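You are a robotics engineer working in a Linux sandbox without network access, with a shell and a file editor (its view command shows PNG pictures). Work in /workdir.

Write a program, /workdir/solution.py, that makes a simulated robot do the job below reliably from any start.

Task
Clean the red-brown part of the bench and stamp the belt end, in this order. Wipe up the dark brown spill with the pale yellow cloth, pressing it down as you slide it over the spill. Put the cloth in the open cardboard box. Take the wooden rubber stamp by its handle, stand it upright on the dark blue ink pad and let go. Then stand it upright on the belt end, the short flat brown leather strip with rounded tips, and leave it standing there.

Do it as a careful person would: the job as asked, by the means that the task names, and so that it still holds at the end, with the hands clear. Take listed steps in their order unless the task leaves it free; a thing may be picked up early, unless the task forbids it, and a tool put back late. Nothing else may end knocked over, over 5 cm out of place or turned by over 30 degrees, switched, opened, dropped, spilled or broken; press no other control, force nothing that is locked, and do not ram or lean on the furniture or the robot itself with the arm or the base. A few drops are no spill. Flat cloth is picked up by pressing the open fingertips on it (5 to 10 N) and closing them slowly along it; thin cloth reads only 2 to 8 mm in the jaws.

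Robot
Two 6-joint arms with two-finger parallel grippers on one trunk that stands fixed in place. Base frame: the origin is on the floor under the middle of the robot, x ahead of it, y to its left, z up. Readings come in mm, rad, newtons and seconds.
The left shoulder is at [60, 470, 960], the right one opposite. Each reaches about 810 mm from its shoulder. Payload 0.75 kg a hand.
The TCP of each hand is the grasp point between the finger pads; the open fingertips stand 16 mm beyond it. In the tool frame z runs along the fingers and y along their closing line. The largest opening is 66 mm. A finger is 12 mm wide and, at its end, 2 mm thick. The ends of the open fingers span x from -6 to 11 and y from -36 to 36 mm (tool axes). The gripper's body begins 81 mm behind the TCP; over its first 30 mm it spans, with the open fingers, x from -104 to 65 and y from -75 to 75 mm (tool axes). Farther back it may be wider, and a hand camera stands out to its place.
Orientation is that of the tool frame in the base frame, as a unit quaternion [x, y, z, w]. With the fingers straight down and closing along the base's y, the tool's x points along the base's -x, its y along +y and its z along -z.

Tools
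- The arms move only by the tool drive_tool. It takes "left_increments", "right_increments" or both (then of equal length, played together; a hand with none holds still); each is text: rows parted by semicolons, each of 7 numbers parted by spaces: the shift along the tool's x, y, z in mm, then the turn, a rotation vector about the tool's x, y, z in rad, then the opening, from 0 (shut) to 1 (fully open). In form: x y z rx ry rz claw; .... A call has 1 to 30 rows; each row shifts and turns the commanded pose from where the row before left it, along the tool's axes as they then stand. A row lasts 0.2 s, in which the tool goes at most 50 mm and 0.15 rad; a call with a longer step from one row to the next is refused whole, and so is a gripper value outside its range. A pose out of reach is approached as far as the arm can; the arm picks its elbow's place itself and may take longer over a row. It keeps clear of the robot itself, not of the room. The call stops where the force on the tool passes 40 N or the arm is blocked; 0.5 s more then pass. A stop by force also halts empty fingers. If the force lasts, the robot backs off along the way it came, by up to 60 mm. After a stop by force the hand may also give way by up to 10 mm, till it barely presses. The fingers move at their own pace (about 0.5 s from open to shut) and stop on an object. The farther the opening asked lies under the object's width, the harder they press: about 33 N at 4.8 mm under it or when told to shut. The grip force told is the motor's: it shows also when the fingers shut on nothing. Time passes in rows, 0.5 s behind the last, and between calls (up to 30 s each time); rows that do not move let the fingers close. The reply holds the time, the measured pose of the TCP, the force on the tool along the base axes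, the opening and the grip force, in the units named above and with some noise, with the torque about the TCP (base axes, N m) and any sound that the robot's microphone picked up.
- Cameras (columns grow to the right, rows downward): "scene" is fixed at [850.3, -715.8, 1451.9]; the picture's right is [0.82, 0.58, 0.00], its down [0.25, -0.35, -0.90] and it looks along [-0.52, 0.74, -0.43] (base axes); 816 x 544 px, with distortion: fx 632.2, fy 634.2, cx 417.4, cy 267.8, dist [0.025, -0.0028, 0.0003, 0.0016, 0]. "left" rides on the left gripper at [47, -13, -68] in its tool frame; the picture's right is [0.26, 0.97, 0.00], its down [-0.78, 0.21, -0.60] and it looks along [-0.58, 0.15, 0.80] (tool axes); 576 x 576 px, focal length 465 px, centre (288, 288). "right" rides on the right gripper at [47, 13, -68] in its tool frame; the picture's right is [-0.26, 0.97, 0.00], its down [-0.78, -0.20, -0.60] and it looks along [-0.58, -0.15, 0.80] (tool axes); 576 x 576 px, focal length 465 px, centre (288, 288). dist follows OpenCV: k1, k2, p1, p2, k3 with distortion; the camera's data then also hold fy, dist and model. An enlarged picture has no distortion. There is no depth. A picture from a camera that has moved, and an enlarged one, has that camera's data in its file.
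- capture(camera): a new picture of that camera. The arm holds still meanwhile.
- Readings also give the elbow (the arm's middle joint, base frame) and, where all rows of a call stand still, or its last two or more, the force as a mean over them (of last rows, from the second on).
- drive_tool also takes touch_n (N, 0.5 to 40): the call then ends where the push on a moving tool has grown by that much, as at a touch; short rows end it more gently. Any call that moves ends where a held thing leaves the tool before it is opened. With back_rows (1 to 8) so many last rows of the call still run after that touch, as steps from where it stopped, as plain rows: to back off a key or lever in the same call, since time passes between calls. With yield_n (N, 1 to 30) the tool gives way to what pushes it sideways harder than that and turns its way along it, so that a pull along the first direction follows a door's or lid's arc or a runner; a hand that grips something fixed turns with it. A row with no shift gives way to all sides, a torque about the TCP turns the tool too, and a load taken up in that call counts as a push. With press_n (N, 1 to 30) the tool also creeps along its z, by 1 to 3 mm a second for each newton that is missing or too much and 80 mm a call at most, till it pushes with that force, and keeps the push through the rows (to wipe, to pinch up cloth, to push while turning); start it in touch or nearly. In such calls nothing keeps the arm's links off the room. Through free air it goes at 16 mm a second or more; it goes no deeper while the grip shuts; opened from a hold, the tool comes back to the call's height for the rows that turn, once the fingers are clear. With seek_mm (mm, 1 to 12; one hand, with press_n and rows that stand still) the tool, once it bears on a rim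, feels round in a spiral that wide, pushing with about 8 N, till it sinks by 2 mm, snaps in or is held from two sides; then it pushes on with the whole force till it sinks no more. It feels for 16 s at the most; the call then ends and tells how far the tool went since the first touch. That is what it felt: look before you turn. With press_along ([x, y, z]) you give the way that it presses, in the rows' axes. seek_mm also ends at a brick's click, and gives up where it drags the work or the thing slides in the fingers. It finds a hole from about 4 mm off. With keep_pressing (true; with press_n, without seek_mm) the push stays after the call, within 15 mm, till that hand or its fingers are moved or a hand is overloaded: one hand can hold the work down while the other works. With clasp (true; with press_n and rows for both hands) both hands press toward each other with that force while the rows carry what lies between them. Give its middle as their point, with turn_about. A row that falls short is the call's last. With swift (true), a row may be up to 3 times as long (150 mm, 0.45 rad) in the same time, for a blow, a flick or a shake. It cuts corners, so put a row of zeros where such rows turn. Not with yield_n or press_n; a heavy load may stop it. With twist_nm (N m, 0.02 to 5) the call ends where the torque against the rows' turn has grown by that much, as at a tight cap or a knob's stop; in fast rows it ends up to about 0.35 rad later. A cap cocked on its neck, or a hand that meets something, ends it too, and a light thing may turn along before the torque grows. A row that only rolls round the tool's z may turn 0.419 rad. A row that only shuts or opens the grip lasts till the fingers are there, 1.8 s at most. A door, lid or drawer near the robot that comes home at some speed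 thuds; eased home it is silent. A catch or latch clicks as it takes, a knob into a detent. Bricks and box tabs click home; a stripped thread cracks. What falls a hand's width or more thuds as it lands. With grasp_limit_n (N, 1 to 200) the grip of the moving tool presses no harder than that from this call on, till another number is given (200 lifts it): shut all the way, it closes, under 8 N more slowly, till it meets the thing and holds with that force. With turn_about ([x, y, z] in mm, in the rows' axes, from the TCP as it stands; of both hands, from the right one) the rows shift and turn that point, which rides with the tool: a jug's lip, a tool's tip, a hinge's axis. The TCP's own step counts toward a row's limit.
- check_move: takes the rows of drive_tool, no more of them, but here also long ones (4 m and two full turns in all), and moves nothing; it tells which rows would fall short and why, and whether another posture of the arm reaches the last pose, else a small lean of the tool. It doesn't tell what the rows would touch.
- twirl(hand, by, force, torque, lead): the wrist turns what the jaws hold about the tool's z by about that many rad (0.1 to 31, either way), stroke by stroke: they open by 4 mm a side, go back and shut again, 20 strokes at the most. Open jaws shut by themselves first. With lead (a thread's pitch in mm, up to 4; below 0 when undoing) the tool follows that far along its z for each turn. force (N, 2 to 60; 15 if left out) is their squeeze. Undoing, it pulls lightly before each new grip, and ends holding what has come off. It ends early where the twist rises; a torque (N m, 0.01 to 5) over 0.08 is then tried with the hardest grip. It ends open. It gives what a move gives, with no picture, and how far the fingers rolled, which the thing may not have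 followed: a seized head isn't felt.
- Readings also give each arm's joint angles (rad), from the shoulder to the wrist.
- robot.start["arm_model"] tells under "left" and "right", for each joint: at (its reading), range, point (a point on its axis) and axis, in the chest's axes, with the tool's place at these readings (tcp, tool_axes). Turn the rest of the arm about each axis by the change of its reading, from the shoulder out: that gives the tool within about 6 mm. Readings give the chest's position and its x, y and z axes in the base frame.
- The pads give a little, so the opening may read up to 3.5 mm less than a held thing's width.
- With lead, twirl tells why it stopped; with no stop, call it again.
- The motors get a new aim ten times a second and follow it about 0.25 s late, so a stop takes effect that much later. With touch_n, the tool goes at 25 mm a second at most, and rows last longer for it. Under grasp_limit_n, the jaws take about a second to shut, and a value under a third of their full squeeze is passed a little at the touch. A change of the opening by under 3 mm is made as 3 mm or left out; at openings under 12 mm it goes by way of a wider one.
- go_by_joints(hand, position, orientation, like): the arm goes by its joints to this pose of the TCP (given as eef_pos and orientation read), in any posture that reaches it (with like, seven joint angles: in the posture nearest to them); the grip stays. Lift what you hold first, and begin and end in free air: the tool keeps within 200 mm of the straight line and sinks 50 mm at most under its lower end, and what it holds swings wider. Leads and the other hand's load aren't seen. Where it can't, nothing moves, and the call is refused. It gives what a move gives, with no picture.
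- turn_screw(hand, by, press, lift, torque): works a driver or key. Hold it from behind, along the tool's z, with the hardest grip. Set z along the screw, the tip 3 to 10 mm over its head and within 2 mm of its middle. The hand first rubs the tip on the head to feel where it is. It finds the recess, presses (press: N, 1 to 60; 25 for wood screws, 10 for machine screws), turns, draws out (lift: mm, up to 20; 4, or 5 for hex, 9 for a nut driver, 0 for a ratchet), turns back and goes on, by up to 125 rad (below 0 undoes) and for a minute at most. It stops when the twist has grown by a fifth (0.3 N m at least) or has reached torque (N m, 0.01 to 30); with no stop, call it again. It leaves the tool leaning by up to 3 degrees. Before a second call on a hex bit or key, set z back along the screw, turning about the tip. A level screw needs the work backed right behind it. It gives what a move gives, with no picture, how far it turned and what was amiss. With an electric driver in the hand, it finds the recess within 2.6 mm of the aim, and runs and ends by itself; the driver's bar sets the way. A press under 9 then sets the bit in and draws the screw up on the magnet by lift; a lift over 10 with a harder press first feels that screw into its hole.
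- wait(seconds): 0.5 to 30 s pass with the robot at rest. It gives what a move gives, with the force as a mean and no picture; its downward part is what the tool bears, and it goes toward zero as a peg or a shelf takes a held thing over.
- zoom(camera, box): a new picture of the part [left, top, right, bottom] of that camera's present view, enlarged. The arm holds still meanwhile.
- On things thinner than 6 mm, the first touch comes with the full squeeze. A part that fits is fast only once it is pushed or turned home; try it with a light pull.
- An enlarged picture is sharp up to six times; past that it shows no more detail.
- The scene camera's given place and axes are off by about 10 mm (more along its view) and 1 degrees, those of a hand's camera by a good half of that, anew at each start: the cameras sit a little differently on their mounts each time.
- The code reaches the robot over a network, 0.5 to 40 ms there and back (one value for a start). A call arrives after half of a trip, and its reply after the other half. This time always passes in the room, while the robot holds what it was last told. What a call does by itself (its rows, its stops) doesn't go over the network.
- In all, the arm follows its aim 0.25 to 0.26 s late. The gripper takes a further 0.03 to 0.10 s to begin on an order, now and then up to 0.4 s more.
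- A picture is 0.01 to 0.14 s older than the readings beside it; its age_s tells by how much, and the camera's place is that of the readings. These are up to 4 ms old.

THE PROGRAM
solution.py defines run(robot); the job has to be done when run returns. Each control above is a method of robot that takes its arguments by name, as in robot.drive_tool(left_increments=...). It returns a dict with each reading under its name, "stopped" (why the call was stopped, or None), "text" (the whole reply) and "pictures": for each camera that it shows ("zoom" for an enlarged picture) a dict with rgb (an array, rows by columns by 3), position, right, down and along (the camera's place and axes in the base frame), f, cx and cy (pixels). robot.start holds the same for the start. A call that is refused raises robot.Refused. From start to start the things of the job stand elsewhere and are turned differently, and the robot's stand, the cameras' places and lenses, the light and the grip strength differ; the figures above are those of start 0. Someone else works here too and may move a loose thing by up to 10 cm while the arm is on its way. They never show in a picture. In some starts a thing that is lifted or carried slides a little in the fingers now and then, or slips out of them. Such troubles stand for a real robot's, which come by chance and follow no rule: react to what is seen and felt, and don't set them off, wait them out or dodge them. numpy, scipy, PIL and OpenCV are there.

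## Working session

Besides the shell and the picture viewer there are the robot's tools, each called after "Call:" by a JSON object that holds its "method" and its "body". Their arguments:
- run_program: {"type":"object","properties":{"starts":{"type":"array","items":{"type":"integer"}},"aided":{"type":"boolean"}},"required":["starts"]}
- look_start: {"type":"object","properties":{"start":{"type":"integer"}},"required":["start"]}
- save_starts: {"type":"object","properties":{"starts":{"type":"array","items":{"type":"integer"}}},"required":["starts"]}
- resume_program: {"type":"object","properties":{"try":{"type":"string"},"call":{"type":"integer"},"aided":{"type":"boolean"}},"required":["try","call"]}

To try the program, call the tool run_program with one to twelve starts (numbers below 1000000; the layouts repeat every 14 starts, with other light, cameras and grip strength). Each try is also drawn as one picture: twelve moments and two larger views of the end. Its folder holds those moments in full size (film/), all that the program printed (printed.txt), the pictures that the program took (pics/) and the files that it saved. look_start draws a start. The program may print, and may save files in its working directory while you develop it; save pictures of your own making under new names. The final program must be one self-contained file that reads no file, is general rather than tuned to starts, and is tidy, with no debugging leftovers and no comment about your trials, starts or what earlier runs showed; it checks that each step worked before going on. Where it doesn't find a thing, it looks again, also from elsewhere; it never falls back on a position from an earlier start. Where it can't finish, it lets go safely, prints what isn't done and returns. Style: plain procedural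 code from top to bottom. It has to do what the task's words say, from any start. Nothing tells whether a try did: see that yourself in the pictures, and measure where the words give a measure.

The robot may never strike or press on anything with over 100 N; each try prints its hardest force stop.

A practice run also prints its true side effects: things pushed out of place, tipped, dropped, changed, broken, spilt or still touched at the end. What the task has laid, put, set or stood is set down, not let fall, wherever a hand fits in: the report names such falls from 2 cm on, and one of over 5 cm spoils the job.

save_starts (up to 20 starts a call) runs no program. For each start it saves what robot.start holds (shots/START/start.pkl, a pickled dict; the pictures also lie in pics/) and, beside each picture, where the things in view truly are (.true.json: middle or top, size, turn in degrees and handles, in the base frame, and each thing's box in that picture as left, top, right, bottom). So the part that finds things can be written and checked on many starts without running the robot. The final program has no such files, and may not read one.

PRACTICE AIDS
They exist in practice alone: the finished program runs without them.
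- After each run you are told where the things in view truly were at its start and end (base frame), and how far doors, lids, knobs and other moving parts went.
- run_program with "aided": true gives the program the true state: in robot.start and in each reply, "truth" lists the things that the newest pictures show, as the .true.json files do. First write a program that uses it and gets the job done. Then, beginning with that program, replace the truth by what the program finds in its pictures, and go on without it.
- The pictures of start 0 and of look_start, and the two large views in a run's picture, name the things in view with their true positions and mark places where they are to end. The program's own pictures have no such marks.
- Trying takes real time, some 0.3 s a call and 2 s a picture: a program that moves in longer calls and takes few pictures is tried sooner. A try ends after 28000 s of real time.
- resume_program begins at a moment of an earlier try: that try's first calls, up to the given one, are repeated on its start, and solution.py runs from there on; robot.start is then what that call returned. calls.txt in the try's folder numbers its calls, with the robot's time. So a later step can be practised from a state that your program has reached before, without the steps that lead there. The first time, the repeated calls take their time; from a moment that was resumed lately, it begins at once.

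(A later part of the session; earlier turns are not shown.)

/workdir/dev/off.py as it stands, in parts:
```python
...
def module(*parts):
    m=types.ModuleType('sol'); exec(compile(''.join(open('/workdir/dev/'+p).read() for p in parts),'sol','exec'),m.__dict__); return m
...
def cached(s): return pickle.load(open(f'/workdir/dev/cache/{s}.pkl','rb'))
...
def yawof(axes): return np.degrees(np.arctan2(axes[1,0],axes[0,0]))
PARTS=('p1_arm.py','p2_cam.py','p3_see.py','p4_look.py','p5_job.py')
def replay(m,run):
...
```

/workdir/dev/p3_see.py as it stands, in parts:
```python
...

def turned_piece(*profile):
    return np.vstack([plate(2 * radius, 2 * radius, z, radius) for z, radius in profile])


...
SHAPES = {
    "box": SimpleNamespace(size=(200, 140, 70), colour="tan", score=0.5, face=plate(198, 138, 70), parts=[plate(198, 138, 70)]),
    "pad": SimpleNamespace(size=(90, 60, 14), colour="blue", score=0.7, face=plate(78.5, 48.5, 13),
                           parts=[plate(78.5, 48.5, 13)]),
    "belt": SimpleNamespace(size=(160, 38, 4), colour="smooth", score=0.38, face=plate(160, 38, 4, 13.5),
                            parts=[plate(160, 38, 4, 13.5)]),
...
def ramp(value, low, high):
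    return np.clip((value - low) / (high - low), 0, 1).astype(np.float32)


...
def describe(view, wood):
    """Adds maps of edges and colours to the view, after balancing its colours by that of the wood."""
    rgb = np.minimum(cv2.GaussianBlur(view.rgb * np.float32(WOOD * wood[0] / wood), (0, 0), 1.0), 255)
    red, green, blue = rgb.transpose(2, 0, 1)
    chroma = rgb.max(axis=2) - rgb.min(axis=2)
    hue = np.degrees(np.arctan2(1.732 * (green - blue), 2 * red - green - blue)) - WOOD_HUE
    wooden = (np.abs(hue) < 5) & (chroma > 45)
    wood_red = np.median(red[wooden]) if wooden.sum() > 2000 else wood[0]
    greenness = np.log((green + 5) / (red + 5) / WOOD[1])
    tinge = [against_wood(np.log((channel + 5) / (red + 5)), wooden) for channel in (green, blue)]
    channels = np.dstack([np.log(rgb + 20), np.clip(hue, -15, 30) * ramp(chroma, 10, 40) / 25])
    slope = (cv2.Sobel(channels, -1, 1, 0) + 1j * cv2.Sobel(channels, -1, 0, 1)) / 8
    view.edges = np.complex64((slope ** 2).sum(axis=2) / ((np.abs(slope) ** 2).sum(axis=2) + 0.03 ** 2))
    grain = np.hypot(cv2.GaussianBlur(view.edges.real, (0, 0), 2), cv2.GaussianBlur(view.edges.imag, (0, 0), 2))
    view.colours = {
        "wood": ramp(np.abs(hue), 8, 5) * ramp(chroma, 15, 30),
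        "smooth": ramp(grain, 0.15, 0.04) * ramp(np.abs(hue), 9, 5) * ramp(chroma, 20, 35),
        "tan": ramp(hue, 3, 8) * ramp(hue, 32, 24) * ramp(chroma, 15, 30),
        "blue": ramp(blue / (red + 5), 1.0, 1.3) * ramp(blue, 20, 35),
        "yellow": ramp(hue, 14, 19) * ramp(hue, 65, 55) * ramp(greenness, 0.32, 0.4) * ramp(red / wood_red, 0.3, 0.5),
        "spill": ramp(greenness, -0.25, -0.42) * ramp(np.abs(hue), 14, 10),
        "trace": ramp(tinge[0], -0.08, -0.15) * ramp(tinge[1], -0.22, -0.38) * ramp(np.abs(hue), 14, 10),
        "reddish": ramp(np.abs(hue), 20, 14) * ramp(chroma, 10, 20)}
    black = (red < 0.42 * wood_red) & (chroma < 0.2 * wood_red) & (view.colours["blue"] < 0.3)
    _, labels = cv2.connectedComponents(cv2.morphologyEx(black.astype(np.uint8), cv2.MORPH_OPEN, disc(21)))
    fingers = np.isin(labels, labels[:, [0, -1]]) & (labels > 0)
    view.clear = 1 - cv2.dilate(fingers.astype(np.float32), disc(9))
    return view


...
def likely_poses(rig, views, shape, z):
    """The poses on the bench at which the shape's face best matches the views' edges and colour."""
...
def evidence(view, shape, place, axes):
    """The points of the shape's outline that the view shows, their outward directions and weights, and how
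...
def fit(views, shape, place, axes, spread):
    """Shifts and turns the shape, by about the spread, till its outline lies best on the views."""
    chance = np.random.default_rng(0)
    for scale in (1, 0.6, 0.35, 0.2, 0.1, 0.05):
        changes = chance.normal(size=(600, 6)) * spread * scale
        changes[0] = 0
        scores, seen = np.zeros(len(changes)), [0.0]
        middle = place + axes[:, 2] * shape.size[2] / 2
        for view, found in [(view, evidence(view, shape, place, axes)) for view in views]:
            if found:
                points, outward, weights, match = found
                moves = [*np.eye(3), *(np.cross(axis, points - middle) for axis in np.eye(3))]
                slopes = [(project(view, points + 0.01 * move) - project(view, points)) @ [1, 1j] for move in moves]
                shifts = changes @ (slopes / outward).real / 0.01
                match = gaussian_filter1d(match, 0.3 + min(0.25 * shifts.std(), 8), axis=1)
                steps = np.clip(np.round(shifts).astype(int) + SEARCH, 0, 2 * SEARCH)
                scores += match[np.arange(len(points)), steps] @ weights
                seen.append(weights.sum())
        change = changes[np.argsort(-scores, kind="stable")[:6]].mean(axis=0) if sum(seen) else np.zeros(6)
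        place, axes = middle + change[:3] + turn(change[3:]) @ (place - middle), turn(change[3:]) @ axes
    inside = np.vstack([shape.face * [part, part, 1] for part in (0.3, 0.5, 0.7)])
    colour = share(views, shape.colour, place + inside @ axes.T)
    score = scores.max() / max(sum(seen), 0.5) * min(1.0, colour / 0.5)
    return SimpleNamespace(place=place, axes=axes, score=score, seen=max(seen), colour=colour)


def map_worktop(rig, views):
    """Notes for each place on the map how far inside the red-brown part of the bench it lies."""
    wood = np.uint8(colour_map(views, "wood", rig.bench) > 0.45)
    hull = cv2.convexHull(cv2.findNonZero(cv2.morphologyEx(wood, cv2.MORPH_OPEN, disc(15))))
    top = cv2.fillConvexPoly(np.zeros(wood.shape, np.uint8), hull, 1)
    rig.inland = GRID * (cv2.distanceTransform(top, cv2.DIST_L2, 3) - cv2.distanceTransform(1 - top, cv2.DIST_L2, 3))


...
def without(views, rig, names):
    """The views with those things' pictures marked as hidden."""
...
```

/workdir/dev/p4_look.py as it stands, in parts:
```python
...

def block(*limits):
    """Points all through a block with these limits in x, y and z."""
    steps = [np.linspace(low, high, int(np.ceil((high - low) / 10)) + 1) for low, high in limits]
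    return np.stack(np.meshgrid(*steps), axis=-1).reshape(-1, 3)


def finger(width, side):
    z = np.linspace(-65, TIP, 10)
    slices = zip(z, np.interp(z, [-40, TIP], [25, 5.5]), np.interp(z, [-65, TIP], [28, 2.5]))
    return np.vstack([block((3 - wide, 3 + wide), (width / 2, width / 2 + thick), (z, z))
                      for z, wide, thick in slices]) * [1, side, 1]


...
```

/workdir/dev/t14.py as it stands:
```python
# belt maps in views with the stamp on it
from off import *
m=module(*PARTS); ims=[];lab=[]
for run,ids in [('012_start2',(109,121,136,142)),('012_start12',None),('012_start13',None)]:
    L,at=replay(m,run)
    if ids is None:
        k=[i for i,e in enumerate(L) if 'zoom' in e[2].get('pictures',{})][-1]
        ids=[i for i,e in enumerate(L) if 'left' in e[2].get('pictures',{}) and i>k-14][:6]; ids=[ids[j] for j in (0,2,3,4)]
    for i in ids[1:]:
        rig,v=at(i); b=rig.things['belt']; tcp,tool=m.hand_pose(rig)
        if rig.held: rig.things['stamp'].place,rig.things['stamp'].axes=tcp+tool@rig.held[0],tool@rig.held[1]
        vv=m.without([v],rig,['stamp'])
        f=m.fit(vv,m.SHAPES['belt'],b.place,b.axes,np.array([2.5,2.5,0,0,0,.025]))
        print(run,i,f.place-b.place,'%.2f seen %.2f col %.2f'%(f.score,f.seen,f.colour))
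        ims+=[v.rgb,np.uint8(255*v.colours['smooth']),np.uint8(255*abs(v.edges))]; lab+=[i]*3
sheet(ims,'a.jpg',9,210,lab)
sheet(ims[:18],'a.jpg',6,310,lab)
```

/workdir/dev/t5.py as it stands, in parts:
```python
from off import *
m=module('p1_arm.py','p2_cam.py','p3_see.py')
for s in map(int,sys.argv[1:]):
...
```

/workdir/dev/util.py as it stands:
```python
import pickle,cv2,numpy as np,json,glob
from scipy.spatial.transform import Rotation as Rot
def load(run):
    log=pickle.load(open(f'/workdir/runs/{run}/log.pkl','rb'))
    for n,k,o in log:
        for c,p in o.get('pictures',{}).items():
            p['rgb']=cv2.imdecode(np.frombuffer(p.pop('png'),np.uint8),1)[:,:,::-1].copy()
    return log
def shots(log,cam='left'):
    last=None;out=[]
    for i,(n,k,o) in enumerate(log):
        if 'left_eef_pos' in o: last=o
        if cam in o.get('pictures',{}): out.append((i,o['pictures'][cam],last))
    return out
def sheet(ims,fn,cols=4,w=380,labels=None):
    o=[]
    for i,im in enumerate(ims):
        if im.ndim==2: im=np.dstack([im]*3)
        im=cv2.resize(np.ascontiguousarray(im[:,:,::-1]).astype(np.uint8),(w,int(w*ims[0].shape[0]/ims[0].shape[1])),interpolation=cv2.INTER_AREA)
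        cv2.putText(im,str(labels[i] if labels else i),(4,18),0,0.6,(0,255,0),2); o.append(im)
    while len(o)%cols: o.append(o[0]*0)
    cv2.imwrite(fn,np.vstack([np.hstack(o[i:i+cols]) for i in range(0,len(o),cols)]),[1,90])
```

```bash
cd /workdir/dev && python - <<'E'
s=open('p3_see.py').read(); l=open('p4_look.py').read()
blk=l[l.index('def block'):l.index('def finger')]
l=l.replace(blk,''); s=s.replace('def turned_piece',blk+'def turned_piece')
s=s.replace("""    grain = np.hypot(cv2.GaussianBlur(view.edges.real, (0, 0), 2), cv2.GaussianBlur(view.edges.imag, (0, 0), 2))
""","""    grain = np.hypot(*(cv2.GaussianBlur(part, (0, 0), 3) for part in (view.edges.real, view.edges.imag)))
""")
s=s.replace('ramp(grain, 0.15, 0.04)','ramp(grain, 0.18, 0.07)')
s=s.replace("""    inside = np.vstack([shape.face * [part, part, 1] for part in (0.3, 0.5, 0.7)])
""","""    x, y, z = shape.face.max(axis=0) * [0.8, 0.5, 1]
    inside = block((-x, x), (-y, y), (z, z))
""")
open('p3_see.py','w').write(s); open('p4_look.py','w').write(l)
E
python t14.py; (python t5.py 15 16 17 18 19 20 21 > o1.txt & python t5.py 22 23 24 25 26 27 28 > o2.txt; wait); cat o1.txt o2.txt | grep -v "^     \(pad\|stamp\)" | cut -c1-260
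```

```text
012_start2 121 [ 0.54 -1.09  0.  ] 0.50 seen 0.75 col 0.75
012_start2 136 [0.22 0.27 0.  ] 0.59 seen 0.89 col 0.64
012_start2 142 [ 1.45 -2.26  0.  ] 0.26 seen 0.92 col 0.58
012_start12 138 [ 0.34 -0.39  0.  ] 0.63 seen 0.89 col 0.59
012_start12 141 [0.07 0.14 0.  ] 0.62 seen 0.87 col 0.60
012_start12 144 [-0.19  1.42  0.  ] 0.35 seen 0.26 col 0.70
012_start13 133 [ 0.77 -0.64  0.  ] 0.55 seen 0.89 col 0.65
012_start13 136 [-0.1  -0.33  0.  ] 0.55 seen 0.89 col 0.60
012_start13 139 [-0.24  1.41  0.  ] 0.44 seen 0.33 col 0.73
15 11s j0 0.2 stamp [-3.2  1.7] 0.8 s0.86 c0.99 | box [-1.7  3.2] 0.4 s0.79 c0.86 | pad [-2.6  1.3] 0.1 s0.96 c1.00 | belt [-1.8  1.4] 0.8 s0.48 c0.95 | cloth [-1.6  2.9] a19512 | spill [-5.8  2.7] a1908
     box 2:0.79/0.6 3:0.77/0.3 5:0.76/0.9 9:0.83/1.2 13:0.75/0.6  false [0.45 0.39 0.36]
     belt 2:0.51/2.4 3:0.48/0.3 5:0.47/6.5 13:0.46/0.6  false [0.5  0.43 0.4 ]
16 11s j0 0.5 stamp [-4.   2.6] 0.1 s0.87 c1.00 | box [-3.4  4.1] 0.4 s0.74 c0.93 | pad [-3.3  1.8] 0.3 s0.96 c1.00 | belt [-3.4  2.5] 0.8 s0.56 c0.94 | cloth [-1.   3.4] a19648 | spill [-6.   2.7] a1980
     box 2:0.75/0.6 3:0.74/0.5 4:0.78/0.5 5:0.68/1.0 9:0.82/1.0 13:0.70/1.6  false [0.42]
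     belt 2:0.57/1.2 3:0.56/0.6 5:0.55/0.9 13:0.56/0.8  false [0.4  0.35 0.32]
17 11s j0 0.8 stamp [ 1.6 -1.3] -0.1 s0.70 c0.99 | box [0.5 0.3] -0.7 s0.81 c0.91 | pad [ 0.7 -0.9] 0.3 s0.97 c1.00 | belt [0.3 0.2] 0.2 s0.59 c0.94 | cloth [ 2.9 -1.4] a19392 | spill [-1.6 -0.3] a1960
     box 2:0.80/0.9 3:0.81/0.4 4:0.83/0.1 5:0.76/0.6 9:0.81/0.4  false [0.46 0.4  0.4 ]
     belt 0:0.59/0.8 2:0.60/1.2 3:0.59/0.6 5:0.57/0.5 13:0.60/1.1  false [0.46 0.44 0.4 ]
18 11s j0 0.5 stamp [ 9.7 -6.6] -0.8 s0.89 c1.00 | box [ 5.2 -3.8] -1.4 s0.80 c0.88 | pad [ 6.  -4.7] -1.0 s0.96 c1.00 | belt [ 5.2 -3.1] -0.2 s0.59 c0.93 | cloth [10.  -8.1] a19668 | spill [ 4.7 -5.8] a1992
     box 2:0.78/1.6 3:0.80/0.3 4:0.83/0.2 5:0.76/1.3 9:0.81/0.5  false [0.48 0.47 0.36]
     belt 2:0.58/1.4 3:0.58/0.9 13:0.59/1.6  false [0.45 0.43 0.34]
19 11s j0 0.4 stamp [-5.3  3.6] 0.5 s0.90 c1.00 | box [-3.1  4.8] 0.6 s0.75 c0.78 | pad [-4.6  2. ] -0.1 s0.96 c1.00 | belt [-4.   2.4] 1.0 s0.59 c0.94 | cloth [-3.   3.7] a19368 | spill [-6.8  3.4] a1912
     box 2:0.76/0.6 3:0.77/0.3 4:0.81/0.6 5:0.67/1.2 9:0.83/4.3  false [0.45]
     belt 2:0.60/1.5 3:0.60/0.4 5:0.59/0.9 13:0.61/0.4  false [0.47 0.45 0.41]
20 12s j0 -0.3 stamp [-0.6  0.2] 0.2 s0.89 c1.00 | box [-0.  2.] 0.5 s0.68 c0.92 | pad [-1.5  0.6] -0.1 s0.95 c1.00 | belt [-0.9  0.4] 0.8 s0.60 c0.96 | cloth [0.4 0.4] a19588 | spill [-3.8  0.9] a1872
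     box 2:0.73/1.6 3:0.72/0.4 4:0.76/1.1 5:0.60/2.9 9:0.80/3.9  false [0.47 0.45 0.45]
     belt 2:0.62/1.4 3:0.61/0.6 5:0.59/0.1 13:0.61/0.2  false [0.45 0.42 0.39]
21 11s j0 0.8 stamp [-3.2  1.8] -0.0 s0.86 c0.99 | box [-3.2  3.5] -0.5 s0.77 c0.94 | pad [-3.3  2.3] 0.1 s0.97 c1.00 | belt [-3.1  2.5] 0.8 s0.58 c0.93 | cloth [-1.8  2.1] a19588 | spill [-6.1  2.4] a2012
     box 2:0.78/0.5 3:0.77/1.1 4:0.85/0.2 5:0.71/0.4 9:0.82/0.5 13:0.81/0.7  false [0.5  0.45]
     belt 2:0.57/1.6 3:0.59/0.5 13:0.59/1.2  false [0.44 0.36 0.36]
22 12s j0 -0.5 stamp [-0.3  0.2] -0.4 s0.90 c1.00 | box [-0.2  2.3] -0.1 s0.76 c0.90 | pad [-1.5  0.5] 0.0 s0.97 c1.00 | belt [-1.2  1.1] 0.4 s0.58 c0.94 | cloth [1.2 0.9] a19568 | spill [-4.   0.7] a2032
     box 2:0.76/1.4 3:0.77/0.4 4:0.77/0.1 5:0.68/1.1 9:0.83/1.9  false [0.54 0.45 0.37]
     belt 2:0.58/1.3 3:0.59/0.9 5:0.61/0.2 13:0.60/1.0  false [0.45 0.39 0.34]
23 11s j0 0.9 stamp [ 2.9 -2.5] 0.0 s0.90 c1.00 | box [ 0.2 -0.4] -0.8 s0.77 c0.95 | pad [ 2.5 -1.3] -0.2 s0.95 c1.00 | belt [1.4 0.8] -0.5 s0.59 c0.94 | cloth [ 5.2 -3. ] a19764 | spill [-0.2 -1.6] a1952
     box 2:0.81/0.9 3:0.80/0.2 4:0.82/0.4 5:0.70/0.7 9:0.77/1.0  false [0.42 0.36]
     belt 2:0.60/0.6 3:0.60/0.8 13:0.60/1.4  false [0.48 0.47 0.44]
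24 11s j0 -1.2 stamp [ 8.  -5.6] -0.3 s0.84 c1.00 | box [ 5.1 -3.7] -0.1 s0.78 c0.89 | pad [ 7.1 -4.6] -0.8 s0.96 c1.00 | belt [ 5.5 -3.4] 0.2 s0.57 c0.93 | cloth [ 9.5 -6.1] a19744 | spill [ 4.9 -6.4] a1772
     box 2:0.79/0.8 3:0.80/0.4 4:0.83/0.1 5:0.73/0.8 9:0.86/0.7 13:0.75/1.7  false [0.46 0.41 0.39]
     belt 2:0.58/1.2 3:0.58/0.8 5:0.57/0.3 13:0.56/1.3  false [0.41 0.35 0.33]
25 11s j0 -0.1 stamp [ 2.4 -2.4] 0.6 s0.87 c0.94 | box [ 1.9 -0.4] -0.4 s0.78 c0.98 | pad [ 2.2 -1.3] 0.4 s0.95 c1.00 | belt [ 1.4 -0.3] -0.3 s0.60 c0.96 | cloth [ 3.7 -2.4] a19796 | spill [-1.1 -1.6] a2000
     box 2:0.79/0.3 3:0.80/0.8 4:0.80/0.1 5:0.74/1.0 9:0.88/0.5  false [0.49 0.4  0.37]
     belt 2:0.62/0.7 3:0.60/0.7 5:0.60/0.9 13:0.59/0.8  false [0.47 0.46 0.42]
26 11s j0 0.1 stamp [ 7.4 -4.5] -0.5 s0.89 c1.00 | box [ 3.9 -3.3] -0.4 s0.78 c0.98 | pad [ 5.4 -3.6] -0.1 s0.97 c1.00 | belt [ 4.2 -3. ] 0.1 s0.58 c0.94 | cloth [ 8.7 -5.4] a19356 | spill [ 3.6 -4.3] a1988
     box 2:0.80/1.4 3:0.80/0.4 4:0.82/0.6 5:0.70/1.8 9:0.84/2.9  false [0.49 0.44 0.42]
     belt 0:0.61/0.9 2:0.60/1.9 3:0.57/1.5 5:0.60/0.1 13:0.61/0.7  false [0.45 0.43 0.37]
27 12s j0 0.2 stamp [ 6.1 -4.3] -0.1 s0.76 c0.74 | box [ 2.4 -2.6] -0.2 s0.79 c0.91 | pad [ 3.9 -3.8] -0.3 s0.97 c1.00 | belt [ 4.  -2.9] -0.2 s0.57 c0.93 | cloth [ 7.6 -6.7] a19928 | spill [ 2.2 -4.5] a2004
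     box 2:0.84/1.2 3:0.81/0.1 4:0.81/0.4 5:0.72/1.3 9:0.86/1.2  false [0.5]
     belt 0:0.58/0.2 2:0.57/0.4 3:0.57/0.1 5:0.57/1.1 13:0.59/0.7  false [0.35 0.35 0.33]
28 11s j0 -0.3 stamp [-4.7  2. ] 0.7 s0.81 c0.96 | box [-1.2  4.7] 0.3 s0.74 c0.88 | pad [-3.7  2.2] -0.6 s0.96 c1.00 | belt [-3.6  2.6] 0.1 s0.56 c0.93 | cloth [-0.7  3.5] a19684 | spill [-6.4  3. ] a2040
     box 2:0.76/0.4 3:0.72/1.2 4:0.78/0.3 5:0.72/1.0 9:0.78/0.8 13:0.64/3.0  false [0.37 0.36 0.33]
     belt 0:0.60/1.4 2:0.59/1.8 3:0.59/0.4 5:0.59/0.9 13:0.56/1.3  false [0.43 0.36 0.36]
```

```bash
cd /workdir/dev && cat > t16.py <<'E'
# per-side scores of true and false belt poses
from off import *
m=module(*PARTS[:3]); store=pickle.load(open('cache/things.pkl','rb'))
def sides(vv,shp,f):
    S=np.zeros(4);W=np.zeros(4)
    for v in vv:
        e=m.evidence(v,shp,f.place,f.axes)
        if not e: continue
        P,out,w,match=e; loc=((P-f.place)@f.axes)[:,:2]
        k=np.argmax(np.c_[loc,-loc]-np.tile(np.array(shp.size[:2])/2,2),axis=1)
        val=match[:,m.SEARCH-1:m.SEARCH+2].max(1)
        S+=np.bincount(k,val*w,4); W+=np.bincount(k,w,4)
    return np.where(W>0.08,S/np.maximum(W,1e-6),np.nan)
n=sys.argv[1]; shp=m.SHAPES[n]
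for s in map(int,sys.argv[2:]):
    rig,V,sc=cached(s); V=[m.describe(v,rig.wood) for v in V]; m.map_worktop(rig,V[:8]); rig.things=store[s]; b=rig.things[n]
    sp=np.array([2.5,2.5,0,0,0,4/shp.size[0]]); tr=[];fa=[]
    for k,v in enumerate(m.without(V,rig,['stamp'])):
        f=m.fit([v],shp,b.place,b.axes,sp)
        if f.seen>.55: tr.append('%d:%.2f c%.2f min%.2f'%(k,f.score,f.colour,np.nanmin(sides([v],shp,f))))
        if k in (1,2,3,5,10,13):
            for p,a in m.likely_poses(rig,[v],shp,rig.bench):
                g=m.fit([v],shp,p,a,sp); d=np.linalg.norm(g.place-b.place)
                if g.seen>.55 and d>8 and g.score>.36: fa.append((g.score,'%d:%.2f c%.2f min%.2f d%.0f'%(k,g.score,g.colour,np.nanmin(sides([v],shp,g)),d)))
    print(s,' | '.join(tr)); print('     F',' | '.join(x[1] for x in sorted(fa)[::-1][:6]),flush=True)
E
(python t16.py belt 15 16 17 18 19 > o1.txt & python t16.py belt 22 23 24 25 26 > o2.txt; wait); cat o1.txt o2.txt; python - <<'E'
import sys; sys.path.insert(0,'/workdir/dev')
from off import *
rig,V,sc=cached(15); sheet([V[k].rgb for k in (2,5,13)],'/workdir/dev/a.jpg',3,576)
E
```

```text
15 2:0.50 c0.98 min0.28 | 3:0.48 c0.94 min0.39 | 5:0.47 c0.91 min0.39 | 13:0.46 c0.98 min0.36
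     F 5:0.50 c0.48 min0.32 d252 | 3:0.43 c0.78 min0.38 d33 | 10:0.40 c0.51 min0.35 d508
16 2:0.58 c0.95 min0.50 | 3:0.56 c0.94 min0.57 | 5:0.55 c0.90 min0.52 | 13:0.56 c0.99 min0.55
     F 3:0.40 c0.76 min0.30 d11
17 0:0.58 c0.98 min0.57 | 2:0.60 c0.97 min0.60 | 3:0.58 c0.93 min0.57 | 5:0.58 c0.83 min0.52 | 13:0.59 c0.96 min0.55
     F 5:0.46 c0.44 min0.38 d252 | 3:0.44 c0.78 min0.33 d10 | 3:0.40 c0.59 min0.22 d16
18 2:0.59 c0.94 min0.58 | 3:0.60 c0.98 min0.60 | 13:0.59 c0.95 min0.54
     F 5:0.45 c0.44 min0.38 d253 | 3:0.43 c0.82 min0.33 d10
19 2:0.62 c0.96 min0.61 | 3:0.59 c0.97 min0.60 | 5:0.59 c0.90 min0.58 | 13:0.61 c0.99 min0.56
     F 5:0.47 c0.45 min0.34 d252 | 3:0.45 c0.81 min0.31 d10 | 3:0.41 c0.68 min0.25 d11
22 2:0.58 c0.97 min0.53 | 3:0.58 c0.95 min0.60 | 5:0.61 c0.93 min0.55 | 13:0.60 c0.95 min0.59
     F 3:0.45 c0.80 min0.37 d8 | 13:0.39 c0.76 min0.31 d10 | 5:0.39 c0.48 min0.25 d253
23 2:0.60 c0.95 min0.60 | 3:0.59 c0.95 min0.61 | 13:0.60 c0.98 min0.56
     F 5:0.48 c0.48 min0.37 d252 | 3:0.47 c0.80 min0.37 d11 | 3:0.44 c0.80 min0.32 d10 | 13:0.39 c0.73 min0.28 d11
24 2:0.59 c0.94 min0.54 | 3:0.57 c0.93 min0.57 | 5:0.60 c0.86 min0.63 | 13:0.57 c0.93 min0.55
     F 5:0.41 c0.47 min0.26 d254
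25 2:0.61 c0.97 min0.61 | 3:0.61 c0.97 min0.61 | 5:0.61 c0.90 min0.57 | 13:0.59 c0.98 min0.56
     F 5:0.47 c0.46 min0.40 d253 | 3:0.46 c0.84 min0.34 d10 | 5:0.42 c0.59 min0.34 d12 | 3:0.40 c0.73 min0.24 d14 | 13:0.37 c0.69 min0.21 d12
26 0:0.60 c0.97 min0.58 | 2:0.61 c0.94 min0.61 | 3:0.56 c0.97 min0.54 | 5:0.60 c0.87 min0.55 | 13:0.61 c0.97 min0.57
     F 1:0.46 c0.77 min0.40 d38 | 10:0.45 c0.51 min0.29 d262 | 5:0.43 c0.42 min0.36 d251 | 2:0.37 c0.81 min0.16 d24
```

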